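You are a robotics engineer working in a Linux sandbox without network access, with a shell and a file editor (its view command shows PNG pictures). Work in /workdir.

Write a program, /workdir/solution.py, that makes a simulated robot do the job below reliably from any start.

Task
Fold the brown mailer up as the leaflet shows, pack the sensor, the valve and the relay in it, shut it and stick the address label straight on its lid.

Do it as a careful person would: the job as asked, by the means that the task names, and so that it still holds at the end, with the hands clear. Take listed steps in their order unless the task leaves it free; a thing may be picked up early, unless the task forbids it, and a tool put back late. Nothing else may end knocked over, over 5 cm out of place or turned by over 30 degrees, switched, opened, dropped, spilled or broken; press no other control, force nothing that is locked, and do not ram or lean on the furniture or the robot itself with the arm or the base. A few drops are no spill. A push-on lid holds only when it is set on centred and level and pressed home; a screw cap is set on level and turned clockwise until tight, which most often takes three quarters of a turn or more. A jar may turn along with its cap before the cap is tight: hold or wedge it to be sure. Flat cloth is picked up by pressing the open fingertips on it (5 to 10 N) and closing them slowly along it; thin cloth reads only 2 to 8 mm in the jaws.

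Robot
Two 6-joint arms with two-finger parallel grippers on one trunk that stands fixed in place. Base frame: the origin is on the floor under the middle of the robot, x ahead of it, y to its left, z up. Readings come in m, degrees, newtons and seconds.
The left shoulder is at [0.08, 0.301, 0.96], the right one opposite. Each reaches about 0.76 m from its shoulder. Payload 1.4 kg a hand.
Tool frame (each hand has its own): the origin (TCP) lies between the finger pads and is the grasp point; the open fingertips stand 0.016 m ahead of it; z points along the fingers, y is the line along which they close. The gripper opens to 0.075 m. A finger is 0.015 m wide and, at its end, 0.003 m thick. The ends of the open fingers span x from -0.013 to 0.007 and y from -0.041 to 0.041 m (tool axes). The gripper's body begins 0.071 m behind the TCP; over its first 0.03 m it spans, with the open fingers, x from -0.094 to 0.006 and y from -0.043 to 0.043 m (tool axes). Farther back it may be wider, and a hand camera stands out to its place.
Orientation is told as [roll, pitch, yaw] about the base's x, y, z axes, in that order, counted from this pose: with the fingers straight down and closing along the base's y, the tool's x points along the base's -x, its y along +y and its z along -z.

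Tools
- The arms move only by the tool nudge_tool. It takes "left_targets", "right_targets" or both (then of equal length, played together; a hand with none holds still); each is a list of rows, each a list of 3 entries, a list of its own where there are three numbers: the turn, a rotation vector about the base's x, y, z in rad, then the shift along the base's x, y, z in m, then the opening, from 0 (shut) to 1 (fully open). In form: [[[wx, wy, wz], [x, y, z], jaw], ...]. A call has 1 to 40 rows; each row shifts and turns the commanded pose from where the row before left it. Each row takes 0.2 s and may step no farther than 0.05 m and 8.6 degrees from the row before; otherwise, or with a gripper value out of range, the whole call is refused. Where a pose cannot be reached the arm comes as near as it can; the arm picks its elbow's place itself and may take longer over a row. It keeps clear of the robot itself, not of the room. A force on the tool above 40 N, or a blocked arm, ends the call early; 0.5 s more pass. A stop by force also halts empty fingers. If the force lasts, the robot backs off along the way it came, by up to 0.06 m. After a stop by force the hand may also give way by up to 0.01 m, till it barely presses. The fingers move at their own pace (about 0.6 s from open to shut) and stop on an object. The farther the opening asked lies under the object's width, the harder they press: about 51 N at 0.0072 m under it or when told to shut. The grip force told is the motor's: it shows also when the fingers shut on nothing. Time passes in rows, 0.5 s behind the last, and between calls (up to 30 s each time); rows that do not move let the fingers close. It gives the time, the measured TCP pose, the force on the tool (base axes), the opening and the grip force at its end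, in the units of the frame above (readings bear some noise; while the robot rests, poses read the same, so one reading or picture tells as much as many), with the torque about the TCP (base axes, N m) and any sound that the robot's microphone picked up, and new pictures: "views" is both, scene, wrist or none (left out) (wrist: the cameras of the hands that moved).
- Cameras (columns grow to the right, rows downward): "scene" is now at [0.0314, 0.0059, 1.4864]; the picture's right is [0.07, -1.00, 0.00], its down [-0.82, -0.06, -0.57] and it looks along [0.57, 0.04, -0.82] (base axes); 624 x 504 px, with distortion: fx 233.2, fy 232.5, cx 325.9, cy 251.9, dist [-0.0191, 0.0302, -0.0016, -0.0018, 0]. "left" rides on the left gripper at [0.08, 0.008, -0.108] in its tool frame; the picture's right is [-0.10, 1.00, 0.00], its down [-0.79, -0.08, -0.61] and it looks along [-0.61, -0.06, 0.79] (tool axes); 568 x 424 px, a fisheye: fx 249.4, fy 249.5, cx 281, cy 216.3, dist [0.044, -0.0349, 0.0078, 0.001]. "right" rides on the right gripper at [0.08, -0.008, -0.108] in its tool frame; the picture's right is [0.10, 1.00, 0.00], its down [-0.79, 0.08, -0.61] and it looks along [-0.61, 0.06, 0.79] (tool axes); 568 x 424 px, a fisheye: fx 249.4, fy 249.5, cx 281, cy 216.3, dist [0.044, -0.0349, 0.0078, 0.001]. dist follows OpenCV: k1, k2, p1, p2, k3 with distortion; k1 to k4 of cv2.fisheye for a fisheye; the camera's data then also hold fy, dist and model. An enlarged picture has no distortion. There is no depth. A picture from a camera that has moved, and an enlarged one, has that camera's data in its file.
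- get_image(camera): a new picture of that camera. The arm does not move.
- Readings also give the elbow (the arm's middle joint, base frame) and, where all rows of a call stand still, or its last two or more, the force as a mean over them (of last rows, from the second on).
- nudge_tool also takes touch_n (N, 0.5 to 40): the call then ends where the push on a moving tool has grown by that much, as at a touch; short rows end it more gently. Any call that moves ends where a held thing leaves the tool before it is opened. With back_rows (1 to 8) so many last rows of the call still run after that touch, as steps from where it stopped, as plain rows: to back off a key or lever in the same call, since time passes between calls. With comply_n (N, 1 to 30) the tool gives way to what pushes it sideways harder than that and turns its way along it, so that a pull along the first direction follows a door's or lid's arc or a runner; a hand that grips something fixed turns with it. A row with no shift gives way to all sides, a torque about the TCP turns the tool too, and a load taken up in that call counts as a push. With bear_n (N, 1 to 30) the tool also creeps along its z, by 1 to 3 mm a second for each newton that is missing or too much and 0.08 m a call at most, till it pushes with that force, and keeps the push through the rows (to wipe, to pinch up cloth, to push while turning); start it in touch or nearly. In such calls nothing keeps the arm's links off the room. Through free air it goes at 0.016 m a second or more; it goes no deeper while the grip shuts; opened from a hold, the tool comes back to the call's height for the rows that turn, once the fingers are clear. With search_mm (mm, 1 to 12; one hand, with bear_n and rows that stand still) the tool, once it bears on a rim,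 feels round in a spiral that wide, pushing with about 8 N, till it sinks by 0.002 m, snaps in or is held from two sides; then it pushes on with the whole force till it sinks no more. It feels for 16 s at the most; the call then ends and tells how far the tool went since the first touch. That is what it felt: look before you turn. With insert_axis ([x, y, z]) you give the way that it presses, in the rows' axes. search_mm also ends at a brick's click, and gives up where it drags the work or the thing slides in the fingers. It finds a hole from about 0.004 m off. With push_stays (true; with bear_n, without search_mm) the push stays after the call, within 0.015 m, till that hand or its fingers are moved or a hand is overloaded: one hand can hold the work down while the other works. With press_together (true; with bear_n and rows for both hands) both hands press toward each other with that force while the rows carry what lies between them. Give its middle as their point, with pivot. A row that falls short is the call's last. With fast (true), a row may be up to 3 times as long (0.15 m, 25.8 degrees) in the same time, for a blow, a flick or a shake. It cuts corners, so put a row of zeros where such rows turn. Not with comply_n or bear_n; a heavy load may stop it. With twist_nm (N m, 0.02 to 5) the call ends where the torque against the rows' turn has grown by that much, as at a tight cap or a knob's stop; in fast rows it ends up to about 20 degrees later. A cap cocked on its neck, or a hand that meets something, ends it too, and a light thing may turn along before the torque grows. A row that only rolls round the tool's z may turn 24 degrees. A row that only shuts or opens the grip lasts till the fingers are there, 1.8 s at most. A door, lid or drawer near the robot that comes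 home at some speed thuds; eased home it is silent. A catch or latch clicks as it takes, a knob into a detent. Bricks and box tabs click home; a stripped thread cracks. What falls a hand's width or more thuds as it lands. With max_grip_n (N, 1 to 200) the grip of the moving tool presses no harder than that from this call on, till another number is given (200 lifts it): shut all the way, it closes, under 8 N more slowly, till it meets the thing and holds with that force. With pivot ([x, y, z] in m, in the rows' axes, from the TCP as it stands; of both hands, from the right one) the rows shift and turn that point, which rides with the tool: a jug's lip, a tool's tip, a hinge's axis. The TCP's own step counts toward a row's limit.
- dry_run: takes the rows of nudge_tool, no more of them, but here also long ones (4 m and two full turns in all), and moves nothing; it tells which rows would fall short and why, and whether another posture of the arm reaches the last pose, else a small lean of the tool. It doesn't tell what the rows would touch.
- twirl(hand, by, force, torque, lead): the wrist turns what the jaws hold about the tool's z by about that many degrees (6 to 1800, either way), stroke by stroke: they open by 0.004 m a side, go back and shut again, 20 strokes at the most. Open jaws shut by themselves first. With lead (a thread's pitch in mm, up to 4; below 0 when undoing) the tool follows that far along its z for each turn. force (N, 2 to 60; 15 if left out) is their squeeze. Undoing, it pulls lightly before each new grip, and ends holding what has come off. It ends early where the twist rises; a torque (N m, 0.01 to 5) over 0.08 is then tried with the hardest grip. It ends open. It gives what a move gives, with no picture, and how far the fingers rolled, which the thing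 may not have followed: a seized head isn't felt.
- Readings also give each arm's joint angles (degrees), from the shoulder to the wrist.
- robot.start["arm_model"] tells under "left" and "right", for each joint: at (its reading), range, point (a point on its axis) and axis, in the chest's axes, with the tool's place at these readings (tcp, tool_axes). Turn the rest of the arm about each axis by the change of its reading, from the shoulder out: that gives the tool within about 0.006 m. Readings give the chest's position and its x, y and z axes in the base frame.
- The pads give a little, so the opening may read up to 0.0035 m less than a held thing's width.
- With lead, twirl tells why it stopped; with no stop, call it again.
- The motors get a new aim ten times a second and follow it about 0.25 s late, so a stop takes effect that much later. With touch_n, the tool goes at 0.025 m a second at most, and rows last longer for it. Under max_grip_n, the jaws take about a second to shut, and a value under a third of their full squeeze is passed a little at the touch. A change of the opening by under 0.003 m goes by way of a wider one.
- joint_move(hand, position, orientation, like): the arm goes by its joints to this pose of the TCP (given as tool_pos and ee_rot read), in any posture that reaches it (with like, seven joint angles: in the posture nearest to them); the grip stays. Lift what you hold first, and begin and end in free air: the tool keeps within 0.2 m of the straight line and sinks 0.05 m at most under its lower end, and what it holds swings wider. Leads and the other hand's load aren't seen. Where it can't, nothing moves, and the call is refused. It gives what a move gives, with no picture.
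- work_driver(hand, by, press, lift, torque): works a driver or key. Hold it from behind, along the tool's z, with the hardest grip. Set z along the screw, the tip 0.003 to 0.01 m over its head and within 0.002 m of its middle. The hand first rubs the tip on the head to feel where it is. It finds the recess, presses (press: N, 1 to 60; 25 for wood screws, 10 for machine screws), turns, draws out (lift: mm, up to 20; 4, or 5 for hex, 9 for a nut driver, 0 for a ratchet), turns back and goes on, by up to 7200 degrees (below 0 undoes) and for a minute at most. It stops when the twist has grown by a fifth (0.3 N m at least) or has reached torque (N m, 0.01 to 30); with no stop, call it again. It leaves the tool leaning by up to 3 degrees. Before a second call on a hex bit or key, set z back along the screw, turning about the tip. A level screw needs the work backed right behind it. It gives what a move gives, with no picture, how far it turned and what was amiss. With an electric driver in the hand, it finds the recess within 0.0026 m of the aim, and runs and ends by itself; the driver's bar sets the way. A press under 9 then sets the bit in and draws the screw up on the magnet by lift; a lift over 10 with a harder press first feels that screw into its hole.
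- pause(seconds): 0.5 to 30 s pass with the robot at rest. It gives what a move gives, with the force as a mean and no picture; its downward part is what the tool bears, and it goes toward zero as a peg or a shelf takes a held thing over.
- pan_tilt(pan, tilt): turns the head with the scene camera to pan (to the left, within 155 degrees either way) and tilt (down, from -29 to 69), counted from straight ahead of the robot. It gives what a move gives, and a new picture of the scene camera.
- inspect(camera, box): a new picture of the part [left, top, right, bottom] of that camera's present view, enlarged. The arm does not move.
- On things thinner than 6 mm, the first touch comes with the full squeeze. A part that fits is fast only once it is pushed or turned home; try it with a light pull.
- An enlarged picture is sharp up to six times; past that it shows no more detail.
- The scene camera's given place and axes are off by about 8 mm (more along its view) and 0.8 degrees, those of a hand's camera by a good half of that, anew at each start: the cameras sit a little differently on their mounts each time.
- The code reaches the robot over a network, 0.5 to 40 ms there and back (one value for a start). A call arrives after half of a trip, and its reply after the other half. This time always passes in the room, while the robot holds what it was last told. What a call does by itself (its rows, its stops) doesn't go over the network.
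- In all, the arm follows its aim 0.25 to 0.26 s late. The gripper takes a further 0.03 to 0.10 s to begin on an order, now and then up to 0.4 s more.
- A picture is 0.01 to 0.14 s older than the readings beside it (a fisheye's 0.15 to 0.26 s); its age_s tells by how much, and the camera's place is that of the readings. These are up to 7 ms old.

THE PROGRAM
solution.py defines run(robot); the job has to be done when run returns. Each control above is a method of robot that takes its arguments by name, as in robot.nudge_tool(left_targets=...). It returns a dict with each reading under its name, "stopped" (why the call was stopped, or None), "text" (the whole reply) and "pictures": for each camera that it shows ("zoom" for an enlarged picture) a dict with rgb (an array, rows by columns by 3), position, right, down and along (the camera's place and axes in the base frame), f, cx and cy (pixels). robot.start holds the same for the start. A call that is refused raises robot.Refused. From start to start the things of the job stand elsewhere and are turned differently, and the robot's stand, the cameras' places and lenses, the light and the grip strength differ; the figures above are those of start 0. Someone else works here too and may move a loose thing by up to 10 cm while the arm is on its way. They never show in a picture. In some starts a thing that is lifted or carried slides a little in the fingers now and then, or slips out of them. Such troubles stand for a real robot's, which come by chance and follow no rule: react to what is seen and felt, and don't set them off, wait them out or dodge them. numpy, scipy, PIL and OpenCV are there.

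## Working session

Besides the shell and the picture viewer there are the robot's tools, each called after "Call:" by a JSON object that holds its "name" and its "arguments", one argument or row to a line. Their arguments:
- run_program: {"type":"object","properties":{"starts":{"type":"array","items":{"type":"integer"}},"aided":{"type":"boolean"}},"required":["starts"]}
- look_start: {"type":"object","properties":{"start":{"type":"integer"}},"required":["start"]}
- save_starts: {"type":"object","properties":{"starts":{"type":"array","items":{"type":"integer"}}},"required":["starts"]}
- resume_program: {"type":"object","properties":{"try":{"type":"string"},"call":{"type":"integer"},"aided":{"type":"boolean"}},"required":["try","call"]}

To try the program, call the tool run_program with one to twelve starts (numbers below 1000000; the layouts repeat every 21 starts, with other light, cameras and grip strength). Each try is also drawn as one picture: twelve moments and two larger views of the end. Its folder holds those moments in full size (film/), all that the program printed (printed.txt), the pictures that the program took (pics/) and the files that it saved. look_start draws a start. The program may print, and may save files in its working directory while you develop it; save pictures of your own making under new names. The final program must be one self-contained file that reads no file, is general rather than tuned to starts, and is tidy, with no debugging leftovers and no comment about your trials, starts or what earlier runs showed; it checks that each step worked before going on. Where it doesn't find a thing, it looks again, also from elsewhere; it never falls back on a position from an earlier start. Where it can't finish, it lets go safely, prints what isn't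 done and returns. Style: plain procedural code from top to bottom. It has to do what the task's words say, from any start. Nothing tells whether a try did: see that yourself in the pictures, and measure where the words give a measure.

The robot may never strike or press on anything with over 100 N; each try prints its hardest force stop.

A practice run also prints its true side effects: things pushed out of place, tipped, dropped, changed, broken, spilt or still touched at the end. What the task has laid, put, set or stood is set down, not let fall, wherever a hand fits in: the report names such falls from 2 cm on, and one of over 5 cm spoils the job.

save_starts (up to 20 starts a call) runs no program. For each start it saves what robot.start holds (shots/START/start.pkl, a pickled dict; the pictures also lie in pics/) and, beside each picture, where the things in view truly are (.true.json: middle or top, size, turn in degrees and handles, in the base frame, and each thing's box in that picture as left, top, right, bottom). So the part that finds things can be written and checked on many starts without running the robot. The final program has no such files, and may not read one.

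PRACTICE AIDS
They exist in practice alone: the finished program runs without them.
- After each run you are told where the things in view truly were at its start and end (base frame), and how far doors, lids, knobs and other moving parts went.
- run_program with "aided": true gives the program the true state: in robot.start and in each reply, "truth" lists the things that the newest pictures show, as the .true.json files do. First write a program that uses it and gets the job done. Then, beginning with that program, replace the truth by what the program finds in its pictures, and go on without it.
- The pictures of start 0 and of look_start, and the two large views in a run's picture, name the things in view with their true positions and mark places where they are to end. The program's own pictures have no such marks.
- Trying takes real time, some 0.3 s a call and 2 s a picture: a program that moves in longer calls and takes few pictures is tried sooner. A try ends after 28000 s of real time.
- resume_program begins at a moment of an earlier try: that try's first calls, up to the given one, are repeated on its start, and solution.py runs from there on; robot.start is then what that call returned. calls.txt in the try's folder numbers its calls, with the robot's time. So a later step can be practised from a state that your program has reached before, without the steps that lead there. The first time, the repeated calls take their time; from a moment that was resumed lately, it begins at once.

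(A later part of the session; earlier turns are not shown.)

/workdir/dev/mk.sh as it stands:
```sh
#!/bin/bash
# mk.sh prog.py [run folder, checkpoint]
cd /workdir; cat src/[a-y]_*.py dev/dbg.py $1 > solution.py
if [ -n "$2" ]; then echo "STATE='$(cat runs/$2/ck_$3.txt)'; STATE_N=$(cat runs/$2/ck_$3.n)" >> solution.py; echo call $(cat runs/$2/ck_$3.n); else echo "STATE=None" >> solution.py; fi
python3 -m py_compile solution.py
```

```bash
cd /workdir; cat src/f_fold.py src/h_lid.py
```

```text
# ---------------------------------------------------------------- creasing the flat blank

OTHER = {'left': 'right', 'right': 'left'}
LETTER = {'left': 'L', 'right': 'R'}


def park():
    travel(**{h: [parked(h)] for h in SIDE})


def lift(height=70, **jaws):
    """Takes the load off the named hands, sets their jaws, and raises them."""
    ways = {h: shifted(S[h]['way'], force=np.zeros(3)) for h in jaws}
    move(**{h: [w] + [{**w, 'jaw': jaws[h]}] * (3 if abs(jaws[h] - S[h]['jaw']) > 3 else 0) + [shifted(w, height * Z)]
            for h, w in ways.items()})


def slide(goal):
    """Drags the blank toward a pose with the shut fingers of both hands, turning it by 60 degrees at the most."""
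    start = S['box'] @ shift(0, 35, 0)
    path = (goal @ shift(0, 35, 0) - start)[:3, 3]
    spin = np.clip(wrap(heading(goal) - heading(start)), -60, 60)

    def pressing(h, t, down, drag=0):
        s = SIDE[h]
        places = [start[:3, 3] + u * path + at(turn(Z, (u - 0.5) * spin), [0, 100 * s, CARD + 1]) for u in (t, t + 0.01)]
        radial = (places[0] - [60, 300 * s, 0]) * [1, 1, 0]
        fingers = unit(radial) * np.clip((np.linalg.norm(radial) - 380) / 250, 0, 0.7) - Z
        return aim(places[0], fingers, at(turn(Z, (t - 0.5) * spin), Y), frame=np.eye(4), jaw=0,
                   force=down * (drag * unit(places[1] - places[0]) - Z))

    travel(**{h: [shifted(pressing(h, 0, 0), 90 * Z, jaw=0), shifted(pressing(h, 0, 0), 20 * Z)] for h in SIDE})
    move(step=8, **{h: [pressing(h, 0, 0), pressing(h, 0, 7)] for h in SIDE})
    move(step=15, rest=1, **{h: [pressing(h, t, 7, 0.55) for t in np.linspace(0, 1, 6)] for h in SIDE})
    lift(left=0, right=0)
    S['box'] = shift(path) @ start @ turn(Z, spin) @ shift(0, -35, 0)
    park()
    look(moved=25, half=330)


def crease(h, hinge, out, closing, length, force, slant):
    """A flap that hand h folds: a point of its hinge, the way to its free edge, the force that it takes there,
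    and how the fingers slant along the hinge."""
    return dict(h=h, hinge=np.array([*hinge, CARD / 2]), out=out, closing=closing, length=length, force=force, slant=slant)


def on_flap(c, angle, inset=0, push=0, turning=0, drop=0, lean=4.5, jaw=OPEN):
    """The way that puts the outer finger's pad under a flap at an angle, pushing toward its hinge and round it."""
    out = c['out']
    along, normal = out * cos(angle) + Z * sin(angle), Z * cos(angle) - out * sin(angle)
    place = c['hinge'] + (c['length'] - inset) * along - CARD / 2 * normal - drop * Z
    slant = c['slant'] * (1 + 0.75 * np.clip((angle - 10) / 50, 0, 1))
    sign = out @ c['closing']
    return aim(place, -out * sin(lean) - Z * cos(lean) + slant, sign * (out * cos(lean) - Z * sin(lean)),
               [5 * slant.any(), sign * jaw / 2, 16], turning * normal - push * along, jaw=jaw)


def pin(h, x, y, lean, ahead=0):
    """The way of shut fingers that hold the card down."""
    return aim([x, y, CARD + 1], [SIDE[h] * sin(lean), ahead, -cos(lean)], -X, force=-17 * Z, jaw=0)


def idle(w, up=0, **more):
    """The same way without its force, and higher."""
    return shifted(w, up * Z, np.zeros(3), **more)


def pinned(h, hold, ways, step=8):
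    """Moves hand h, while the other one holds the card down and leans against its push."""
    leaning = [{**hold, 'force': hold['force'] + w['force'] * [-0.7, -0.7, 0]} for w in ways]
    return move(step=step, **{h: ways, OTHER[h]: leaning})


def set_down(h, w, hold, jaw=0, height=80):
    """Brings hand h close over its way w, and the other one to its hold, which it comes to with that opening."""
    g = OTHER[h]
    travel(**{h: [idle(w, height, jaw=w['jaw']), idle(w, 25)], g: [idle(hold, height, jaw=jaw), idle(hold, 30)]})
    before = S['box']
    look(h)
    w, hold = ({**v, 'pose': S['box'] @ inv(before) @ v['pose']} for v in (w, hold))
    move(step=6, **{h: [idle(w, 8)], g: [idle(hold)] + [idle(hold, jaw=0)] * (3 if jaw else 0) + [hold]})
    settle(h, close=1.2)
    return hold


def catch_edge(c, hold, top, push):
    """Lifts a flat flap by the friction of one pad on its edge, far enough for it to stay off the table."""
    h, force = c['h'], c['force']
    for attempt in range(4):
        start = on_flap(c, 0, -6)
        pinned(h, hold, [start, shifted(start, force=-5 * Z), on_flap(c, 0, -6, 1, -3), on_flap(c, 0, 0, 3, -3),
                         on_flap(c, 0, 0, push, -5)], 4)
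        debug('in', miss(h))
        rise = np.degrees(np.array([0, 4.5, 14, 28]) / c['length'])
        for angle, share in zip(rise, (-0.55, 0.17, 0.45, 0.72)):
            pinned(h, hold, [on_flap(c, angle, 0, push, share * force)], 5)
        pinned(h, hold, [on_flap(c, (rise[-1] + top) / 2, 0, push, force), on_flap(c, top, 0, push, force)], 7)
        caught = -miss(h) @ c['out'] < 22
        debug('catch', caught, miss(h))
        pinned(h, hold, [on_flap(c, top), on_flap(c, 0.7 * top, -6), on_flap(c, 0.3 * top, -10)], 12)
        if caught:
            return
    raise Failed('the edge of a flap slips off the finger')


def swept(c, angle, effort=1, jaw=24):
    """The way of the finger that takes a flap round: under its edge at first, then on its outer face."""
    t = np.clip((angle - 45) / 40, 0, 1)
    drop = min(12, c['length'] * sin(min(angle, 90)) - 1.5) * (1 - t)
    return on_flap(c, angle, 13 * t, effort * (3.5 - 2.8 * t), effort * c['force'] * (1 + 0.15 * t), drop, 18,
                   OPEN + t * (jaw - OPEN))


def sweep(c, rest, top):
    """The ways that take a flap from where it rests to an angle."""
    under = swept(c, rest, 0)
    ways = [shifted(under, 10 * c['out'], jaw=under['jaw']), shifted(under, force=-2.5 * c['out'])]
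    ways += [swept(c, a) for a in np.linspace(rest + 12, min(top, 168), int((top - rest) / 13))]
    return ways + [on_flap(c, 178, 13, 0, 10, 0, 18, 24)] * (top == 180)


def let_go(c, top, bottom):
    return [swept(c, a, 0) for a in range(top, bottom - 1, -15)]


def crease_back_ear(h):
    s = SIDE[h]
    ear = crease(h, (-90 * s, 85), -s * X, -X, 54, 2.6, 0 * Y)
    hold = set_down(h, on_flap(ear, 0, -6), pin(OTHER[h], 40 * s, 85, 10, 0.3))
    catch_edge(ear, hold, 45, 7)
    peek('caught', c=(0, 60, 20))
    pinned(h, hold, sweep(ear, 12, 180), 9)
    pinned(h, hold, let_go(ear, 160, 70), 14)
    lift(**{h: S[h]['jaw'], OTHER[h]: 0})
    S['folds']['back ear' + LETTER[h]] = 90


def wall_frame(wall, angle):
    """The mailer's axes, turned along with the front or the back wall."""
    t = 1 if wall == 'back' else -1
    return S['box'] @ turn(t * X, angle, np.array([0, 59 * t, CARD / 2]))


def start_front_crease():
    """Pins the front wall and tilts the rest of the blank up by an ear: the wall then stays off the table."""
    grasp, hold = aim([-90, 85, 25], -Z, -X), pin('right', 35, -73, 12)
    travel(left=[idle(grasp, 70, jaw=40)], right=[idle(hold, 90, jaw=0), idle(hold, 20)])
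    move(step=10, left=[grasp], right=[idle(hold), hold])
    move(rest=2, left=[{**grasp, 'jaw': 0}])
    debug('pinch', gap('left'), miss('left'))

    def tilted(angle, force):
        T = wall_frame('front', -angle) @ inv(S['box'])
        return {**grasp, 'pose': T @ grasp['pose'], 'force': T[:3, 2] * force}

    move(step=12, left=[tilted(a, min(3.2, a / 4)) for a in (12, 24, 38)])
    debug('tilted', miss('left'))
    move(step=15, left=[tilted(24, 0), tilted(12, 0), tilted(6, 0), tilted(0, -1)],
         right=[shifted(hold, force=-8 * Z), idle(hold), idle(hold, 10), idle(hold, 25)])
    lift(left=40, right=0)
    S['folds']['front'] = 12


def crease_front():
    wall = crease('left', (-38, -59), -Y, Y, 65, 4.5, 0.4 * X)
    rest = S['folds']['front']
    hold = set_down('left', sweep(wall, rest, 90)[0], pin('right', 15, -18, 50))
    pinned('left', hold, sweep(wall, rest, 90) + let_go(wall, 80, 35))
    far = pin('right', 22, 30, 50)
    move(step=10, right=[idle(hold), idle(hold, 15), idle(far, 15), idle(far), far])
    pinned('left', far, sweep(wall, 40, 180))
    debug('178', miss('left'))
    pinned('left', far, let_go(wall, 165, 60), 12)
    lift(left=S['left']['jaw'], right=0)
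    S['folds'].update({'front': 86, 'front earL': -39, 'front earR': -39})


def crease_front_ear(h):
    """Pushes a front ear round till it lies on the wall, which the other hand holds."""
    s = SIDE[h]

    def behind(angle, force):
        along, normal = -s * X * cos(angle) + Y * sin(angle), s * X * sin(angle) + Y * cos(angle)
        return aim([-90 * s, -60, 38] + 40 * along - 7 * normal, [0.3 * s, 0.02, -1] + 0.3 * normal, -X, force=force * normal, jaw=0)

    rest = int(S['folds']['front ear' + LETTER[h]])
    hold = aim([55 * s, -61, 40], [-0.45 * s, 0, -1], -s * Y, force=-12 * Z, jaw=0)
    hold = set_down(h, behind(rest - 30, 0), hold, jaw=40)
    pinned(h, hold, [behind(rest - 30, 0), behind(rest, 1)] + [behind(a, 3) for a in range(rest + 20, 165, 15)] + [behind(175, 6)], 9)
    debug('ear', miss(h)); peek('ear flat')
    pinned(h, hold, [behind(a, 0) for a in range(160, 59, -20)], 14)
    lift(**{h: 0, OTHER[h]: 30})
    S['folds']['front ear' + LETTER[h]] = 90


# ---------------------------------------------------------------- rolling the side walls

def rolling(h, angle, effort=1):
    """The way of the finger that takes a side flap up (to 90) and its inner wall over and down (to 270).

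    The other finger comes down behind the outer wall.
    """
    out = -SIDE[h] * X

    def toward(a):
        return out * cos(a) + Z * sin(a)

    rise, over = min(angle, 90), max(angle - 90, 0)
    place = (93 * out + CARD / 2 * Z + 65.5 * toward(rise) + 6.5 * toward(rise + over / 2) + 44 * toward(angle)
             - np.interp(angle, [18, 35, 55], [14, 8, 2.5]) * toward(angle + 90) + 22 * Y)
    lean = np.interp(angle, [55, 90, 150, 180, 225, 255], [50, 32, 30, 22, 8, 0])
    jaw = np.interp(angle, [85, 135, 180, 200, 225, 250, 270], [0, 60, 58, 50, 40, 24, 12])
    force = (np.interp(angle, [85, 105, 200, 240], [2, 4.5, 4.5, 2]) * toward(angle + 90)
             - np.interp(angle, [30, 90, 130, 170], [0.5, 2, 1, 0]) * toward(angle))
    force = force if angle < 190 else force * Z
    return aim(place, -out * sin(lean) - Z * cos(lean) + np.interp(angle, [20, 70], [0.4, 0.9]) * Y,
               SIDE[h] * (out * cos(lean) - Z * sin(lean)),
               [0, -SIDE[h] * (jaw / 2 + np.interp(angle, [150, 210], [2.5, 0])), 16], effort * force, jaw=jaw)


def crease_side(h):
    """Gets a pad under a side flap while the other hand lifts the mailer by its front wall, and creases the flap.

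    Returns the way of that other hand, which still holds the wall.
    """
    s, g = SIDE[h], OTHER[h]

    def under(angle, force):
        along, normal = -s * X * cos(angle) + Z * sin(angle), s * X * sin(angle) + Z * cos(angle)
        lean = np.interp(angle, [40, 90], [50, 30])
        return aim([-93 * s, -15, 0] + 131 * along, [s * sin(lean), np.interp(angle, [15, 60], [0.15, 0.5]), -cos(lean)], -X,
                   [0, s * OPEN / 2, -8], force * (normal - 0.25 * along), jaw=OPEN)

    beside = shifted(under(14, 0), -40 * s * X, jaw=OPEN)
    hold = set_down(h, beside, aim([38 * s, -61, 38], [-0.45 * s, 0, -1], -s * Y, force=-2 * Z, jaw=0), jaw=36)
    move(step=14, **{h: [beside, under(14, 0)], g: [idle(hold, 56)] * 2})
    hold = shifted(hold, force=-14 * Z)
    move(step=10, **{h: [under(14, 0.5), under(14, 1.2), under(14, 1.4)], g: [idle(hold, 25), idle(hold), hold]})
    debug('down')
    pinned(h, hold, [under(a, 2) for a in range(22, 93, 10)], 12)
    debug('up', miss(h)); peek('up')
    pinned(h, hold, [under(a, 0) for a in (80, 60, 45, 30)] + [shifted(under(30, 0), [-75 * s, 0, 20])], 20)
    S['folds']['outer' + LETTER[h]] = 42
    return hold


def on_back_ear(h, angle, lean, force=(0, 0, 0)):
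    """The way that pinches a back ear while its wall stands at an angle."""
    place = at(inv(S['box']) @ wall_frame('back', angle), [-90 * SIDE[h], 95, 27])
    return aim(place, [0, sin(lean), -cos(lean)], -X, force=force, jaw=0)


def raise_back(h):
    """Stands the back wall up by its ear, in several goes, and returns the way that holds it so."""
    g = OTHER[h]
    hold = pin(g, 35 * SIDE[h], -12, 12, 0.5)
    rest = S['folds'].get('back', 0)
    travel(**{h: [idle(on_back_ear(h, rest, 12), 80, jaw=36)], g: [idle(hold, 150, jaw=0), idle(hold, 40)]})
    move(step=12, **{g: [idle(hold), shifted(hold, force=-9 * Z)]})
    for _ in range(8):
        lean = next(a for a in range(-2, 40, 2) if margin(h, idle(on_back_ear(h, rest, a), 15)['pose']) > 3)
        grasp = on_back_ear(h, rest, lean)
        move(step=14, **{h: [idle(grasp, 12, jaw=36), idle(grasp)]})
        settle(h, close=2, tries=2)
        move(rest=2, **{h: [grasp]})
        spin = min(56 - lean, 87 - rest)
        ways = [on_back_ear(h, rest + a, lean + a, -6 * Z) for a in np.linspace(0, spin, 6)]
        move(step=11, **{h: ways})
        rep(h, 'raised')
        S['folds']['back'] = rest + spin
        look(moved=4, unsure={'back': 5})
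        lean += spin
        if lean + 87 - S['folds']['back'] < 58:
            break
        move(step=15, **{h: [idle(w) for w in ways[-2:1:-1]] + [idle(ways[2], jaw=36)] * 2})
        rest = 0.56 * S['folds']['back'] - 11
    lift(140, **{g: 0})
    travel(**{g: [parked(g)]})
    for _ in range(4):
        lean += 87 - S['folds']['back']
        S['folds']['back'] = 87
        held = on_back_ear(h, 87, lean, -10 * Z)
        move(step=8, **{h: [held]})
        look(moved=4, unsure={'back': 4})
        if abs(S['folds']['back'] - 87) < 2:
            return held
    raise Failed('the back wall does not stand up')


def roll_side(h, hold):
    """Stands a creased side flap up, turns its inner wall over and down, and squeezes it till the tabs click."""
    beside = shifted(rolling(h, 28, 0), -35 * SIDE[h] * X, jaw=0)
    travel(**{h: [shifted(beside, [-20 * SIDE[h], 0, 90], jaw=0), beside]})
    pinned(h, hold, [rolling(h, 28, 0)] + [rolling(h, a, np.clip((a - 40) / 45, 0.1, 1)) for a in range(36, 91, 9)], 12)
    debug('up', miss(h)); peek('up')
    pinned(h, hold, [rolling(h, a) for a in range(105, 181, 15)], 10)
    debug('level', miss(h)); peek('level')
    pinned(h, hold, [rolling(h, a) for a in range(195, 241, 15)], 8)
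    debug('down', miss(h), gap(h)); peek('down')
    pinned(h, hold, [rolling(h, a) for a in (250, 260, 270)], 6)
    debug('270', miss(h), gap(h)); peek('270')
    pinned(h, hold, [shifted(rolling(h, 270), force=-8 * Z, jaw=9), shifted(rolling(h, 270), force=-14 * Z, jaw=0)], 6)
    rep(h, 'squeezed')
    lift(90, **{h: 36})
    lift(90, **{OTHER[h]: 36})
    S['folds'].update({name + LETTER[h]: 90 for name in ('outer', 'top', 'inner')})


def press_side(h):
    """Presses a rolled wall down from above; tells whether its tabs clicked."""
    top = aim([-87.5 * SIDE[h], 0, 69], -Z, SIDE[h] * Y, jaw=56)
    above = shifted(top, [-30 * SIDE[h], -30, 70], jaw=56)
    travel(**{h: [above, shifted(top, 12 * Z)]})
    settle(h, close=1)
    said = move(step=6, rest=2, **{h: [shifted(top, force=-3 * Z), shifted(top, force=-20 * Z)]})
    move(step=15, **{h: [idle(top), idle(top, 15), above]})
    return 'click' in said


# ---------------------------------------------------------------- shutting the lid

def panel(name, **folds):
    """The pose of a panel, as it would be with these folds."""
    return S['box'] @ panel_poses({**S['folds'], **folds})[name]


def backed(w, by, **more):
    """The same way, drawn back along the fingers."""
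    return shifted(w, -by * Z, np.zeros(3), frame=w['pose'], **more)


def on_wing(h, angle, down=0):
    """The way that pinches a wing of the upright lid."""
    s, name = SIDE[h], 'wing' + LETTER[h]
    w = aim([-116 * s, 194, CARD / 2], [s * sin(62), -cos(62), 0], -s * Z, frame=panel(name, **{name: angle}), jaw=0)
    return {**w, 'force': -down * Z}


def round_wing(h, angle, effort=1):
    """The way of one finger on a wing's outer face, while the other one comes behind the lid."""
    s = SIDE[h]
    along, normal = -s * X * cos(angle) + Z * sin(angle), s * X * sin(angle) + Z * cos(angle)
    place = [-82.7 * s, 186, CARD / 2] + 40 * along - 2 * normal
    jaw = place[2] + np.interp(angle, [90, 135], [12, 2])
    force = np.interp(angle, [50, 100, 140, 170], [0, 6, 6, 0]) * s * X + np.interp(angle, [50, 70, 100], [0, 1.5, 0]) * Z
    return aim(place, [s * sin(70), -cos(70), 0], -s * Z, [-6, -s * jaw / 2, 16], effort * force, panel('lid'), jaw=jaw)


def crease_wings():
    """Turns both wings in at once, and then squeezes them flat onto the lid so that they stay square to it."""
    travel(**{h: [shifted(backed(on_wing(h, 0), 60), [-40 * SIDE[h], 0, 20], jaw=40), backed(on_wing(h, 0), 45)] for h in SIDE})
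    move(step=12, **{h: [backed(on_wing(h, 0), 0)] for h in SIDE})
    for h in SIDE:
        settle(h, close=2, tries=2)
    move(rest=2, **{h: [on_wing(h, 0)] for h in SIDE})
    rep('left', 'pinch'); rep('right', 'pinch'); peek('pinch', c=(0, 40, 110), half=200)
    angles = [(a, a) for a in (0, 20, 40)] + [(a, 40) for a in (60, 80, 100, 115, 115, 100, 80, 60)]
    move(step=14, **{h: [on_wing(h, pair[i], 5) for pair in angles[:8]] for i, h in enumerate(SIDE)})
    rep('left', 'turned'); rep('right', 'turned'); peek('turned', c=(0, 40, 110), half=200)
    angles = angles[8:] + [(55, a) for a in (60, 80, 100, 115, 115, 100, 80, 55)]
    move(step=14, **{h: [on_wing(h, pair[i], 5) for pair in angles] for i, h in enumerate(SIDE)})
    rep('left', 'back'); rep('right', 'back')
    move(step=15, **{h: [on_wing(h, 55)] + [backed(on_wing(h, 55), 0, jaw=30)] * 2 + [backed(on_wing(h, 55), 50)] for h in SIDE})
    S['folds'].update(wingL=55, wingR=55)
    travel(**{h: [shifted(round_wing(h, 50, 0), [-60 * SIDE[h], 0, 20], jaw=45)] for h in SIDE})
    look(moved=6, unsure={'lid': 4, 'wingL': 6, 'wingR': 6})
    move(step=9, **{h: [round_wing(h, a) for a in range(45, 136, 15)] for h in SIDE})
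    rep('left', 'swept'); rep('right', 'swept'); peek('swept', c=(0, 40, 110), half=200)
    move(step=9, rest=2, **{h: [round_wing(h, 150), shifted(round_wing(h, 178), -12 * SIDE[h] * X, jaw=0)] for h in SIDE})
    rep('left', 'flat'); rep('right', 'flat'); peek('flat', c=(0, 40, 110), half=200)
    hold = shifted(way(tool_pose('right'), jaw=0), force=-10 * Z, jaw=0)
    S['right']['trim'] = np.zeros(6)
    move(step=14, left=[S['left']['way']] + off_wing('left'), right=[hold])
    S['folds'].update(wingL=93, wingR=178)
    return hold


def off_wing(h):
    return [shifted(round_wing(h, a, 0), -10 * SIDE[h] * X, jaw=round_wing(h, a)['jaw']) for a in (165, 145, 125, 105)] + [
        shifted(round_wing(h, 90, 0), [-15 * SIDE[h], -25, 0], jaw=OPEN), shifted(round_wing(h, 90, 0), [-70 * SIDE[h], -25, 20])]


def on_rim(h):
    """The way of shut fingers that hold the box down by the top of a side wall."""
    s = SIDE[h]
    return aim([-90.5 * s, -32, 69.5], [s * sin(42), 0.25, -cos(42)], -X, [0, -2.5 * s, 16], -14 * Z, jaw=0)


def lid_folds(lid, tuck):
    """The folds with the lid at an angle from upright; the back wall comes along with it as far as upright."""
    back = np.clip(90 + lid, S['folds']['back'], 91)
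    return dict(back=back, lid=lid + 90 - back, tuck=tuck)


def on_tuck(lid, tuck, force=(0, 0, 0)):
    """The way of the left hand that pinches the tuck flap."""
    w = aim([-38, 274, CARD / 2], [sin(45), -cos(45), 0], -Z, frame=panel('tuck', **lid_folds(lid, tuck)), jaw=0)
    return shifted(w, force=force, jaw=0)


def on_corner(lid, tuck, force=(0, 0, 0), clear=0):
    """The way of the left hand with one fingertip on the tuck flap and the other one on the lid."""
    poses = panel_poses({**S['folds'], **lid_folds(lid, tuck)})
    front, rear = at(poses['tuck'], [-25, 279, -0.5]), at(poses['lid'], [-25, 199, -0.5])
    lean = max(np.degrees(np.arctan2(*(rear - front)[:0:-1])), -0.6 * np.clip(lid, 0, 30))
    closing = Y * cos(lean) + Z * sin(lean)
    jaw = min((rear - front) @ closing + clear, OPEN)
    return aim(front, 1.1 * X + Y * sin(lean) - Z * cos(lean), closing, [6, -jaw / 2, 16], force, jaw=jaw)


def on_lid(lid, lean, force):
    """The way of the left hand's rear fingertip on the lid, with the other one out of the way."""
    place = at(panel_poses({**S['folds'], **lid_folds(lid, 90)})['lid'], [-25, 199, -0.5])
    return aim(place, 1.1 * X + Y * sin(lean) - Z * cos(lean), Y * cos(lean) + Z * sin(lean), [6, OPEN / 2, 16],
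               force * (-Y * cos(lid) - Z * sin(lid)), jaw=OPEN)


def bend_tuck(hold):
    """Turns the tuck flap forward, and then bends it on from above, while the right hand holds the lid."""
    look(moved=5, unsure={'lid': 4})
    lid = S['folds']['back'] + S['folds'].get('lid', 0) - 90
    travel(left=[shifted(backed(on_tuck(lid, 0), 55), -50 * X, jaw=40), backed(on_tuck(lid, 0), 50)])
    move(step=10, left=[backed(on_tuck(lid, 0), 0)])
    settle('left', close=2, tries=2)
    move(rest=2, left=[on_tuck(lid, 0)])
    top = max(a for a in range(60, 90, 2) if margin('left', on_tuck(lid, a)['pose']) > 1)
    pinned('left', hold, [on_tuck(lid, a) for a in np.linspace(0, top, 7)], 10)
    rep('left', 'turned'); peek('turned', c=(0, 40, 110), half=200)
    rest = 0.56 * top - 7
    free = backed(on_tuck(lid, rest), 0, jaw=30)
    pinned('left', hold, [on_tuck(lid, a) for a in np.linspace(top, rest, 4)] + [free, free, backed(free, 55)], 15)
    first = on_corner(lid, rest, clear=10)
    pinned('left', hold, [shifted(first, [-40, 15, 40], jaw=first['jaw']), shifted(first, [0, 5, 5])], 20)
    settle('left', close=2, tries=2)
    pinned('left', hold, [first] + [on_corner(lid + 5, a, f, 10) for a, f in (
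        (rest + 15, [0, -1.2, -2]), (75, [0, -1, -5]), (90, [0, 0, -7]), (105, [0, 1, -7.5]), (118, [0, 1.5, -7.5]))], 8)
    rep('left', 'bent'); peek('bent', c=(0, 40, 110), half=200)
    pinned('left', hold, [on_corner(lid + 3, a, clear=10) for a in (100, 80, 60)] + [shifted(first, [-30, 15, 30])], 15)
    move(step=14, right=[idle(hold, jaw=0)] + off_wing('right'), left=[shifted(first, [-120, 0, 50])])
    S['folds'].update(tuck=56, wingR=93)
    debug('let go')


def shut_lid():
    """Swings the lid down by its corner till the tuck flap is behind the front wall, and presses the lid home."""
    lid, tuck = S['folds']['back'] + S['folds'].get('lid', 0) - 90, S['folds']['tuck']
    hold, first = on_rim('right'), on_corner(lid, tuck, clear=6)
    travel(left=[shifted(first, [-40, 15, 40], jaw=first['jaw']), shifted(first, [0, 5, 8])],
           right=[shifted(backed(hold, 70), -30 * Y, jaw=0), idle(hold, 12)])
    for h in SIDE:
        settle(h, close=1.2)
    move(step=10, right=[idle(hold), hold])

    def swung(lid, tuck, clear):
        return on_corner(lid, tuck, 2.4 * (-Y * cos(lid) - Z * sin(lid)) + 2.5 * (Y * sin(lid) - Z * cos(lid)), clear)

    for path in ([(lid + 10, tuck + 8, 6), (20, tuck + 15, 4), (30, tuck + 22, 1)], [(38, 90, 0), (45, 102, -1), (52, 112, -1)], [(60, 114, -1), (67, 112, -1)]):
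        pinned('left', hold, [swung(*p) for p in path], 8)
        rep('left', path[-1]); peek('swung', c=(0, 20, 90), half=170)
    pinned('left', hold, [on_lid(68, 28, 4), on_lid(72, 20, 5)], 8)
    rep('left', '72'); peek('72', c=(0, 20, 90), half=170)
    said = pinned('left', hold, [on_lid(80, 18, 7), on_lid(90, 15, 9), on_lid(90, 15, 14)], 6)
    rep('left', '90'); peek('90', c=(0, 20, 90), half=170)
    call('pause', seconds=3)
    lift(70, left=OPEN, right=0)
    S['folds'].update(lid_folds(90, 90))
```

```bash
cd /workdir; cat src/c_see.py src/e_find.py; cat dev/e23.py dev/e24.py dev/e25.py dev/go2.py dev/fl2.sh
```

```text
# ---------------------------------------------------------------- pictures

def camera_pose(pic):
    T = shift(1000 * np.array(pic['position']))
    u, _, v = np.linalg.svd(np.column_stack([pic['right'], pic['down'], pic['along']]))
    T[:3, :3] = u @ v
    return T


def project(pic, p):
    """Pixels of points given in the camera's axes."""
    x, y, z = np.moveaxis(p, -1, 0)
    k = pic.get('dist')
    if 'fish' in str(pic.get('model')):
        r = np.hypot(x, y) + 1e-9
        t = np.minimum(np.arctan2(r, z), 1.6)
        g = t * (1 + k[0] * t ** 2 + k[1] * t ** 4 + k[2] * t ** 6 + k[3] * t ** 8) / r
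        x, y = x * g, y * g
    else:
        x, y = x / np.maximum(z, 1), y / np.maximum(z, 1)
        if k is not None:
            r = np.minimum(x * x + y * y, 4)
            g = 1 + k[0] * r + k[1] * r * r
            x, y = x * g + 2 * k[2] * x * y + k[3] * (r + 2 * x * x), y * g + k[2] * (r + 2 * y * y) + 2 * k[3] * x * y
    return np.stack([pic['cx'] + pic['f'] * x, pic['cy'] + pic.get('fy', pic['f']) * y], -1)


def sample(image, px):
    return cv2.remap(image, px.astype(np.float32), None, cv2.INTER_LINEAR, borderValue=0)


def prepare(pic):
    """Adds to a picture how brown each pixel is, how much like the table, and where it shows anything."""
    rgb = pic['rgb'].astype(np.float32)
    red, green, blue = np.moveaxis(cv2.GaussianBlur(rgb, (0, 0), 0.8) + 4, -1, 0)
    warm, mid = np.log(red / blue), np.log(green / blue)
    valid = np.ones(warm.shape, np.uint8)
    if 'fish' in str(pic.get('model')):
        valid[:] = 0
        cv2.circle(valid, (int(pic['cx']), int(pic['cy'])), 268, 1, -1)
    grey = (valid > 0) & (blue > 50) & (warm < 0.1) & (warm > -0.45)
    if grey.any():
        warm, mid = warm - np.median(warm[grey]), mid - np.median(mid[grey])
    pic['brown'] = ((warm > 0.3) & (warm < 1.15) & (mid > 0.42 * warm) & (mid < 0.8 * warm)).astype(np.float32)
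    ratio = np.median((blue / red)[pic['brown'] > 0]) if pic['brown'].any() else 0.55
    pic['pale'] = rgb[..., 2] - 0.8 * ratio * rgb[..., 0]
    pic['red'] = cv2.GaussianBlur(rgb[..., 0] - 0.4 * rgb[..., 2], (0, 0), 1)
    pic['warm'], pic['valid'] = warm, cv2.erode(valid, np.ones((5, 5), np.uint8), borderValue=0)
    return pic


def mailer_mask(pic, T, poses, scale=1):
    """The pixels that the mailer covers, with T leading from its axes to the camera's."""
    mask = np.zeros(np.multiply(pic['valid'].shape, scale), np.uint8)
    for name, (points, _) in RIMS.items():
        px = np.clip(project(pic, at(T @ poses[name], np.concatenate([points, points.mean(0)[None]]))), -3000, 3000)
        for face in ((px + 0.5) * scale - 0.5) * 8:
            cv2.fillPoly(mask, [face.astype(np.int32)], 1, shift=3)
    return mask


def match_outline(pic, T, folds, reach):
    """Pairs points of the mailer's outline with the nearest border between card and background in the picture."""
    poses = panel_poses(folds)
    mask = mailer_mask(pic, T, poses, 2).astype(np.float32)
    names, points, px, normal = [], [], [], []
    for name, (rim, way) in RIMS.items():
        p = project(pic, at(T @ poses[name], rim))
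        n = unit(project(pic, at(T @ poses[name], rim + way)) - p)[..., ::-1] * [1, -1]
        plus, minus = (sample(mask, (p + k * n) * 2 + 0.5) for k in (2.5, -2.5))
        n = n * np.sign(minus - plus)[..., None]
        outer = (np.sum((p - p[::-1]) * n, -1) > 0) & (abs(minus - plus) > 0.9)
        outer &= sample(mask, (p + 7 * n) * 2 + 0.5) < 0.1
        names += [name] * outer.sum()
        points.append(rim[outer]), px.append(p[outer]), normal.append(n[outer])
    names, points, px, normal = np.array(names), np.vstack(points), np.vstack(px), np.vstack(normal)
    if len(px) == 0:
        return names, points, px, normal, 0
    steps = np.arange(-reach - 6, reach + 6.1, 0.5)
    line = px[:, None] + steps[:, None] * normal[:, None]
    pale, brown, valid = (sample(pic[k].astype(np.float32), line) for k in ('pale', 'brown', 'valid'))
    i = np.arange(12, len(steps) - 12)
    rise = (pale[:, i + 2] - pale[:, i - 2]) / (pale[:, i + 5] + 10).clip(10)
    good = (brown[:, i - 12] > 0.5) & (brown[:, i + 7] < 0.5) & (brown[:, i + 12] < 0.5) & (valid[:, i + 5] * valid[:, i - 12] > 0.9)
    rise = np.where(good & (rise > 0.1), pale[:, i + 2] - pale[:, i - 2], 0)
    best = np.argmax(rise / (1 + (steps[i] / reach) ** 2), 1)
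    rows = np.arange(len(px))
    found = (rise[rows, best] > 0) & (best > 0) & (best < len(i) - 1)
    near = i[best][:, None] + np.arange(-3, 4)
    slope = (pale[rows[:, None], near + 1] - pale[rows[:, None], near - 1]).clip(1e-3) ** 2
    offset = (steps[near] * slope).sum(1) / slope.sum(1)
    seen = int(((valid[:, len(steps) // 2] > 0.9) & (brown[:, len(steps) // 2 - 12] > 0.5)).sum())
    return names[found], points[found], (px + offset[:, None] * normal)[found], normal[found], seen


def match_lines(pic, T, folds, reach):
    """Pairs points of the creases, cuts and slots in view with the nearest dark lines in the picture."""
    poses = panel_poses(folds)
    lines = [line for line in LINES if all(abs(folds.get(name, 0)) < 8 for name in line[1])]
    if not lines:
        return np.array([], str), np.zeros((0, 3)), np.zeros((0, 2)), np.zeros((0, 2)), 0
    names = np.array([panel for panel, _, p in lines for _ in p])
    points = np.vstack([p for _, _, p in lines])
    here, along, across = (np.vstack([at(poses[panel], p + unit(p[1] - p[0]) @ R) for panel, _, p in lines])
                           for R in (np.zeros((3, 3)), np.eye(3), turn(Z, 90)[:3, :3]))
    px, along, across = (project(pic, at(T, p)) for p in (here, along, across))
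    along = unit(along - px)
    normal = along[:, ::-1] * [1, -1]
    scale = abs(np.sum((across - px) * normal, 1))
    steps = np.arange(-reach - 1, reach + 1.1, 0.5)
    line = px[:, None] + steps[:, None] * normal[:, None]
    flank = (np.maximum(3, 5 * scale)[:, None] * normal)[:, None]
    middle, one, other = (sum(sample(pic['red'], line + k * flank + j * along[:, None]) for j in (-2, 0, 2)) for k in (0, 1, -1))
    clear = np.min([sample(pic['brown'] * pic['valid'], line + k * flank) for k in (1.3, -1.3)], 0) > 0.9
    depth = np.where(clear, 1 - middle / np.minimum(one, other).clip(10), 0)
    best = np.argmax(depth / (1 + (steps / reach) ** 2), 1)
    deepest = depth[np.arange(len(px)), best]
    weight = (depth - 0.5 * deepest[:, None]).clip(0) * (abs(steps - steps[best, None]) < 2 + 3 * scale[:, None])
    offset = weight @ steps / (weight.sum(1) + 1e-9)
    seen = clear[:, len(steps) // 2] & (scale > 0.5) & ~hidden(here, inv(T)[:3, 3], poses)
    found = seen & (deepest > 0.05) & (best > 0) & (best < len(steps) - 1)
    return names[found], points[found], (px + offset[:, None] * normal)[found], normal[found], int(seen.sum())


def match(pic, T, folds, reach):
    edges, lines = match_outline(pic, T, folds, reach), match_lines(pic, T, folds, min(reach, 10))
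    if reach > 12:
        return edges
    return (*[np.concatenate(pair) for pair in zip(edges[:4], lines[:4])], edges[4] + lines[4])


def outline_misses(pic, T, folds, pairs):
    names, points, px, normal, _ = pairs
    poses = panel_poses(folds)
    moved = np.empty_like(points)
    for name in set(names):
        moved[names == name] = at(poses[name], points[names == name])
    return np.sum((project(pic, at(T, moved)) - px) * normal, 1)


def fit_shape(pic, explain, spread):
    """Finds rough numbers v, within three times their spread, for which the mailer covers the brown of a picture."""
    worth = pic['brown'] - 0.4

    def score(v):
        (T,), folds = explain(v)
        return (mailer_mask(pic, T, panel_poses(folds)) * worth).sum() - 30 * np.sum((v / spread) ** 2)

    v = np.zeros(len(spread))
    for size in (1, 0.5, 0.25, 0.12):
        for step in size * np.diag(spread)[spread > 1.9]:
            v = max((v + k * step for k in (0, 1, -1, 2, -2)), key=score)
    return v


def fit_outline(pics, explain, spread, reaches, start=0):
    """Finds the numbers v, each about as large as its spread, for which explain(v) lays the mailer on the pictures.

    explain gives the mailer's pose in each camera, and its folds. Returned are v, the information that the
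    pictures hold on it, and the share of the outline in view that fits.
    """
    spread = np.asarray(spread, float)
    v = np.zeros(len(spread)) + start

    def misses(v):
        poses, folds = explain(v)
        return np.concatenate([outline_misses(p, T, folds, m) for p, T, m in zip(pics, poses, matches)])

    for reach in reaches:
        poses, folds = explain(v)
        matches = [match(p, T, folds, reach) for p, T in zip(pics, poses)]
        miss = misses(v)
        J = np.column_stack([(misses(v + 0.05 * e) - miss) / 0.05 for e in np.eye(len(v))])
        step = np.zeros(len(v))
        for width in reach * np.array([1, 0.6, 0.4, 0.3, 0.25, 0.25]):
            weight = 1 / (1 + ((miss + J @ step) / width) ** 2) ** 2 / (4 * width) ** 2
            information = J.T @ (J * weight[:, None])
            step = -np.linalg.solve(information + np.diag(spread ** -2), J.T @ (weight * miss) + v / spread ** 2)
        v = v + step
    return v, information, (abs(misses(v)) < 1.3).sum() / max(sum(m[4] for m in matches), 100)


# ---------------------------------------------------------------- finding the mailer, and where the hands truly are

MOUNT = {'left': twist(np.array([79.8, 7.9, -107.3, -28.43, -31.37, 91.77])),
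         'right': twist(np.array([79.8, -7.9, -107.3, -30.55, -27.72, 81.10]))}
FINGER_EDGE = np.array([(6.5, 44.5, -8), (6, 40, 16), (6, 37.5, 16), (-6, 37.5, 16), (-27, 38, -8)])


def picture(camera):
    call('pause', seconds=0.5)
    return prepare(dict(call('get_image', camera=camera)['pictures'][camera]))


def scene_camera(pic):
    return camera_pose(pic) @ S['scene']


def hand_camera(h):
    return tool_pose(h) @ S[h]['mount']


def enlarged(place, half):
    """An enlarged picture of what the scene camera sees round a place."""
    view = S['view']
    p = at(inv(scene_camera(view)), place)
    u, v = project(view, p)
    size = view['f'] * half / p[2]
    height, width = view['rgb'].shape[:2]
    box = np.clip([u - size, v - 0.8 * size, u + size, v + 0.8 * size], 0, [width - 1, height - 1] * 2)
    return prepare(dict(call('inspect', camera='scene', box=[int(b) for b in box])['pictures']['zoom']))


def from_above(pic, camera, image, height=0, scale=3):
    """An image of a camera laid on the table's plane; rows run along x and columns along y, scale mm each."""
    x, y = np.mgrid[100:900:scale, -700:700:scale].astype(float)
    return sample(image, project(pic, at(inv(camera), np.stack([x, y, np.full_like(x, TABLE + height)], -1))))


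def find_blank(pic):
    """The pose of the flat blank, by trying its shape at every turn."""
    brown = from_above(pic, scene_camera(pic), pic['brown'], scale=5)
    brown = np.pad(2 * brown - 1, 70, constant_values=-1)
    best = (-1e9, None)
    for yaw in range(0, 360, 4):
        shape = np.zeros((141, 141), np.float32)
        for _, _, _, outline in PANELS.values():
            corners = np.array(outline) @ turn(Z, yaw)[:2, :2].T / 5 + 70
            cv2.fillPoly(shape, [np.round(corners[:, ::-1]).astype(np.int32)], 1)
        _, score, _, (j, i) = cv2.minMaxLoc(cv2.matchTemplate(brown, shape, cv2.TM_CCORR))
        if score / shape.sum() > best[0]:
            best = (score / shape.sum(), flat_pose(100 + 5 * i, -700 + 5 * j, yaw))
    return best[1] if best[0] > 0.3 else None


def fit_mount(h, pic):
    """The hand camera's place on the hand, from the open fingertips in front of the card."""
    rgb = pic['rgb'].astype(np.float32)
    red = rgb[..., 0] - 0.8 * rgb[..., 2]
    t = np.r_[np.arange(0.1, 0.95, 0.07), 1.3, 1.5, 1.7, np.arange(3.1, 3.95, 0.07)]
    edge = np.column_stack([np.interp(t, range(5), c) for c in FINGER_EDGE.T])
    ahead = np.column_stack([np.interp(t + 0.01, range(5), c) for c in FINGER_EDGE.T])
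    edge, ahead = (np.vstack([e, e * [1, -1, 1]]) for e in (edge, ahead))
    v = np.zeros(3)

    def pixels(v, points=edge):
        return project(pic, at(inv(shift(v) @ MOUNT[h]), points))

    for reach in (14, 10, 5, 3, 3):
        px = pixels(v)
        normal = unit(pixels(v, ahead) - px)[:, ::-1] * [-1, 1] * np.sign(edge[:, 1:2])
        steps = np.arange(-reach, reach + 0.1, 0.25)
        line = px[:, None] + steps[:, None] * normal[:, None]
        rise = (sample(red, line + normal[:, None]) - sample(red, line - normal[:, None])).clip(0)
        rise *= (rise > 0.6 * rise.max(1, keepdims=True)) & (abs(steps - steps[rise.argmax(1), None]) < 2)
        good = rise.max(1) > 0.4 * np.percentile(rise.max(1), 80)
        found = px + normal * ((rise @ steps) / (rise.sum(1) + 1e-9))[:, None]
        fit = least_squares(lambda v: np.r_[np.sum((pixels(v) - found) * normal, 1)[good], v / 10], v,
                            loss='cauchy', f_scale=reach / 5)
        v = fit.x
    return shift(v) @ MOUNT[h] if (abs(fit.fun) < 1).sum() > 0.7 * len(edge) else None


def sight(pic, camera, box):
    """The flat blank's pose in a camera, from a guess that may be some degrees off."""
    pivot = shift(0, 0, -200 if 'dist' in pic else 0)

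    def explain(v):
        return [inv(camera @ pivot @ twist(v) @ inv(pivot)) @ box], {}

    v, _, share = fit_outline([pic], explain, [15] * 3 + [4] * 3, (40, 40, 30, 20, 12, 7, 4, 3, 3))
    return explain(v)[0][0] if share > 0.5 else None


def find_mailer():
    """Finds the flat blank with the scene camera, and by it that camera's true height and tilt."""
    for pan, tilt in ((0, 58), (15, 50), (-15, 64)):
        S['view'] = prepare(dict(call('pan_tilt', pan=pan, tilt=tilt)['pictures']['scene']))
        box = find_blank(S['view'])
        if box is None:
            continue
        pic = enlarged(at(box, [0, 70, 0]), 330)
        T = sight(pic, scene_camera(pic), box)
        if T is not None:
            S['box'] = box
            return pic, T
    raise Failed('the flat mailer is not to be seen')


def calibrate(scene_pic, scene_sight):
    """Finds the offsets of all joints and the cameras' true places from views of the flat blank."""
    views = []
    centre = at(S['box'], [0, 30, 0])
    for h, s in SIDE.items():
        mounts = []
        for yaw, lean, height in ((20, (0, 0), 70), (80, (0, -0.3), 90), (-35, (0.3, -0.2), 100), (45, (0.1, 0), 60)):
            frame = flat_pose(min(centre[0], 440), centre[1] + 20 * s, -s * yaw)
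            travel(**{h: [aim([-40, 0, height], [lean[0], s * lean[1], -1], Y, frame=frame, jaw=OPEN)]})
            pic = picture(h)
            mounts.append(fit_mount(h, pic))
            T = sight(pic, hand_camera(h), S['box'])
            if T is not None:
                views.append((h, read_joints(h), T))
        travel(**{h: [parked(h)]})
        mounts = [m for m in mounts if m is not None]
        if not mounts or sum(v[0] == h for v in views) < 2:
            raise Failed('the %s camera does not show the blank and the fingers' % h)
        S[h]['mount'] = shift(np.median([m[:3, 3] for m in mounts], 0) - MOUNT[h][:3, 3]) @ MOUNT[h]

    def misses(v):
        box = S['box'] @ flat_pose(*v[:3], 0)
        scene = inv(camera_pose(scene_pic)) @ box @ inv(scene_sight)
        out = [scene[:3, 3] / 6, rotvec(scene) / 0.5, v[3:] / 2]
        for h, q, T in views:
            seen = box @ inv(S[h]['mount'] @ T)
            told = forward(h, q + (v[3:9] if h == 'left' else v[9:]))
            out += [(seen - told)[:3, 3] / 1.5, rotvec(seen @ inv(told)) / [0.4, 0.4, 0.8], (seen - forward(h, q))[:3, 3] / 10]
        return np.concatenate(out)

    fit = least_squares(misses, np.zeros(15), loss='soft_l1')
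    v = fit.x
    S['box'] = S['box'] @ flat_pose(*v[:3], 0)
    S['scene'] = inv(camera_pose(scene_pic)) @ S['box'] @ inv(scene_sight)
    for h, offsets in (('left', v[3:9]), ('right', v[9:])):
        S[h]['offsets'] = offsets
        S[h]['way'] = way(forward(h, S[h]['q'] + offsets))
    debug('calibration', v[3:9], v[9:], [S[h]['mount'][:3, 3] - MOUNT[h][:3, 3] for h in SIDE], round(np.sqrt(np.mean(fit.fun ** 2)), 2), len(views))


def look(h=None, moved=3, unsure=None, half=290):
    """Updates the mailer's pose and unsure folds from the scene camera, or these and the hand's pose from its camera."""
    unsure = unsure or {}
    pic = picture(h) if h else enlarged(at(S['box'], [0, 40, 60]), half)
    if h:
        S[h]['local'] = np.zeros(6)
    camera = tool_pose(h) if h else scene_camera(pic)

    def state(v):
        folds = {**S['folds'], **{name: S['folds'].get(name, 0) + a for name, a in zip(unsure, v[9:])}}
        return S['box'] @ flat_pose(*v[:3], 0), folds

    def explain(v):
        box, folds = state(v)
        return [inv(twist_at(camera, v[3:9]) @ S[h]['mount'] if h else camera @ twist(v[3:9])) @ box], folds

    own = [1.5, 1.5, 2, 0.6, 0.6, 1] if h else [0.3] * 3 + [0.03] * 3
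    spread = np.array([moved, moved, moved / 2.5] + own + list(unsure.values()), float)
    if h:
        v, _, share = fit_outline([pic], explain, spread, (20, 12, 7, 4, 3, 3))
    else:
        v, _, share = fit_outline([pic], explain, spread, (12, 7, 4, 3, 3), fit_shape(pic, explain, spread))
    debug('look', h, v, round(share, 2), overlay=(pic, explain(v)[0][0], state(v)[1]))
    if share > 0.3:
        S['box'], S['folds'] = state(v)
        if h:
            S[h]['local'] = v[3:9]
    if h:
        S[h]['way'] = {**S[h]['way'], 'pose': twist_at(forward(h, S[h]['q'] + S[h]['offsets']), S[h]['local'] - S[h]['trim'])}
    return share > 0.3


SUR=dict(pose=(0.395,0.0,-86),angles={'front wall':88,'back wall':86,'left back ear':90,'right back ear':90,'left front ear':90,'right front ear':90,'left outer wall':90,'left wall top':90,'left inner wall':90})
def press_side(h):
    top = aim([-87.5 * SIDE[h], 0, 69], -Z, SIDE[h] * Y, jaw=56)
    travel(**{h: [shifted(top, [-30*SIDE[h], -20, 90], jaw=56), shifted(top, 12 * Z)]})
    settle(h, close=1)
    for f in (3, 7, 14):
        said = move(step=6, rest=1, **{h: [shifted(top, force=-f * Z)]})
        rep(h, said if 'click' in said else ''); peek('pressed %d' % f, c=(-60*SIDE[h],0,40), half=120)
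    move(step=15, **{h: [idle(top), idle(top, 15), shifted(top, [-30*SIDE[h], -30, 70])]})
def run(robot):
    if STATE: restore(robot)
    else: begin(robot); look(); park()
    press_side('left'); park(); peek('one',c=(-60,0,40), half=120)
    checkpoint('pressed')
    hold=crease_side('right')
    roll_side('right',hold); park(); look(moved=10,unsure={'back':5}); 
    press_side('right'); park(); look(moved=10,unsure={'back':5}); checkpoint('two')
A={'front wall':90,'back wall':84}
for n in('left','right'): A.update({n+' '+k:90 for k in('back ear','front ear','outer wall','wall top','inner wall')})
SUR=dict(pose=(0.395,0.0,-89),angles=A,mu_f=0.8)
def run(robot):
    if STATE: restore(robot)
    else: begin(robot); look(); park()
    look(moved=4,unsure={'back':3,'lid':3})
    hold=crease_wings(); checkpoint('wings')
    bend_tuck(hold); look(moved=6,unsure={'lid':4,'tuck':6}); checkpoint('bent')
    shut_lid(); park(); peek('end')
A={'front wall':90,'back wall':84}
for n in('left','right'): A.update({n+' '+k:90 for k in('back ear','front ear','outer wall','wall top','inner wall')}); A[n+' lid wing']=93
SUR=dict(pose=(0.39,0.0,-88),angles=A)
def run(robot):
    if STATE: restore(robot)
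    else: begin(robot); look(); park()
    bend_tuck(); checkpoint('bent')
    shut_lid(); park(); peek('end')
"python3 dev/go2.py prog.py [film dt] [python lines run afterwards]"
import sys; sys.path.insert(0,'/workdir/dev')
import sur
exec(open('/workdir/dev/L.py').read()); D['sur']=True; SUR={}; STATE=None
NAMES={'front':'front wall','back':'back wall','lid':'lid','tuck':'tuck flap'}
for n,w in (('L','left'),('R','right')): NAMES.update({'front ear'+n:w+' front ear','back ear'+n:w+' back ear','wing'+n:w+' lid wing','outer'+n:w+' outer wall','top'+n:w+' wall top','inner'+n:w+' inner wall'})
def look(h=None,*a,**k):
    call('inspect'); t=D['truth']['brown mailer']; debug('look'); S['box']=flat_pose(t['centre'][0]*1000,t['centre'][1]*1000,t['yaw']); S['folds']={k:D['truth'][v]['now'] for k,v in NAMES.items()}; return True
def find_mailer(): look(); return 0,0
def calibrate(*a): pass
def checkpoint(n): pass
exec(open(sys.argv[1]).read())
rb=sur.Robot(**SUR); rb.film(float(sys.argv[2]) if len(sys.argv)>2 else 2)
try: run(rb)
except Exception: print(traceback.format_exc()[-600:])
print('T',round(rb.d.time),rb.hits)
exec(sys.argv[3] if len(sys.argv)>3 else 'rb.sheet()')
#!/bin/bash
sed -E 's/[LR](outer|walltop|inner|frontear|backear)=(7[6-9]|8.|9.|10[0-3]) //g' | grep -v -e '^left_' -e '^right_' -e '^chest' -e '^head' -e '^time' -e 'joints allow' | cut -c1-${1:-330}
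```

View /workdir/scratch/leaf.png

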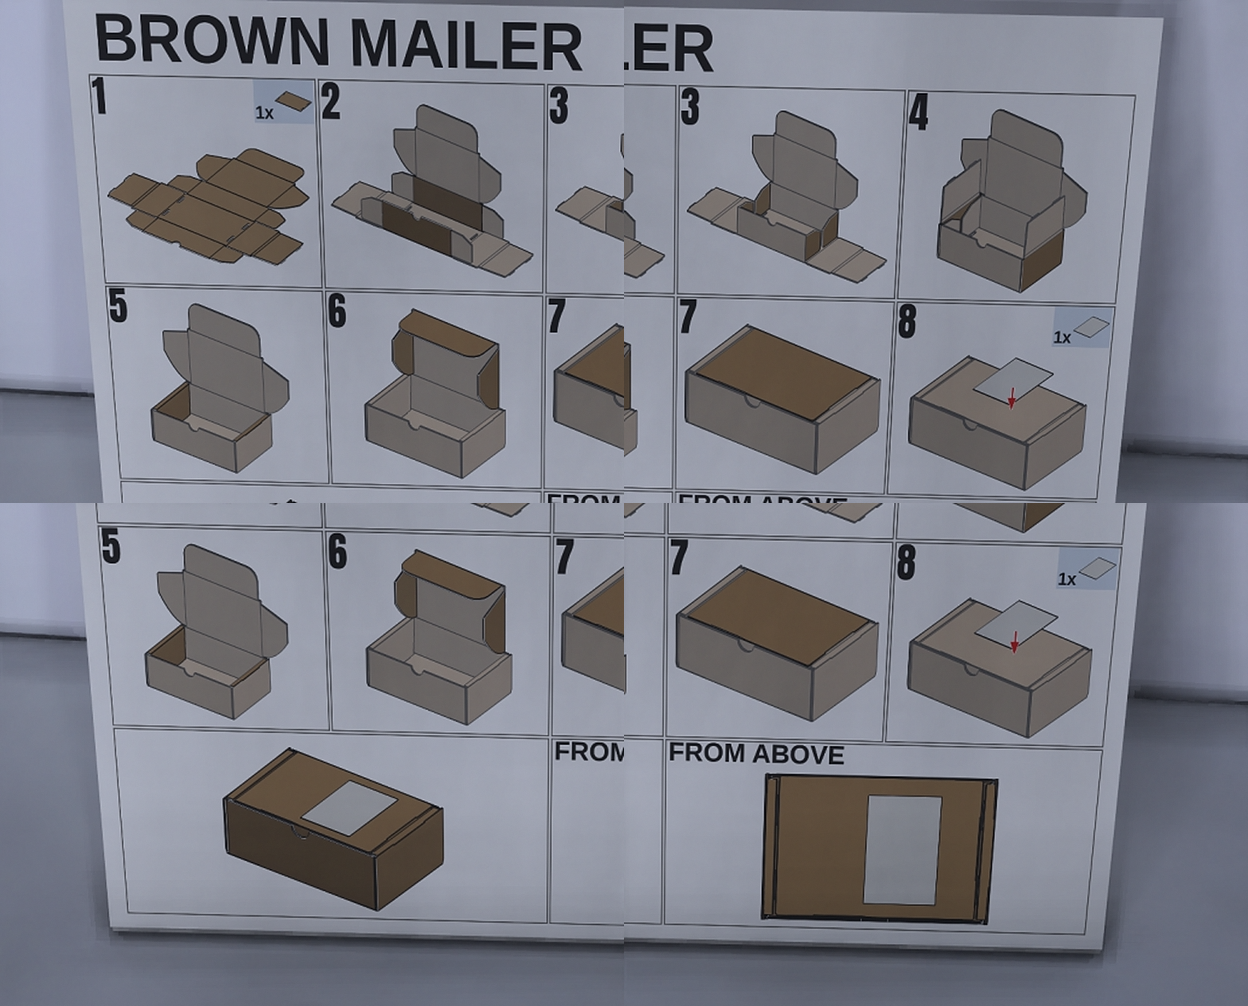

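```bash
cd /workdir; dev/mk.sh dev/e24.py 047_start1 two; ls runs | tail -3; cat dev/o.py
```

```text
call 235
045_start1
046_start1
047_start1
"o.py run cols width n n n ... : montage of the program's own debug pictures"
import sys,glob,cv2,numpy as np
d=sys.argv[1]; d=d if '/' in d else f'/workdir/runs/{d}'; cols,w=int(sys.argv[2]),int(sys.argv[3]); a=sys.argv[4:]
F=sorted(glob.glob(d+'/o*.jpg'),key=lambda f:int(f.split('/o')[-1][:-4])); N=[int(f.split('/o')[-1][:-4]) for f in F]
if a: F=[f for f,n in zip(F,N) if any(int(x.split('-')[0])<=n<=int(x.split('-')[-1]) for x in a)]
I=[]
for f in F:
    im=cv2.resize(cv2.imread(f),(w,int(w*0.78)),interpolation=cv2.INTER_AREA); cv2.putText(im,f.split('/o')[-1][:-4],(3,14),0,0.5,(0,0,255),2); I.append(im)
I+=[I[0]*0]*(-len(I)%cols); cv2.imwrite('/workdir/scratch/m.png',np.vstack([np.hstack(I[i:i+cols]) for i in range(0,len(I),cols)]))
```

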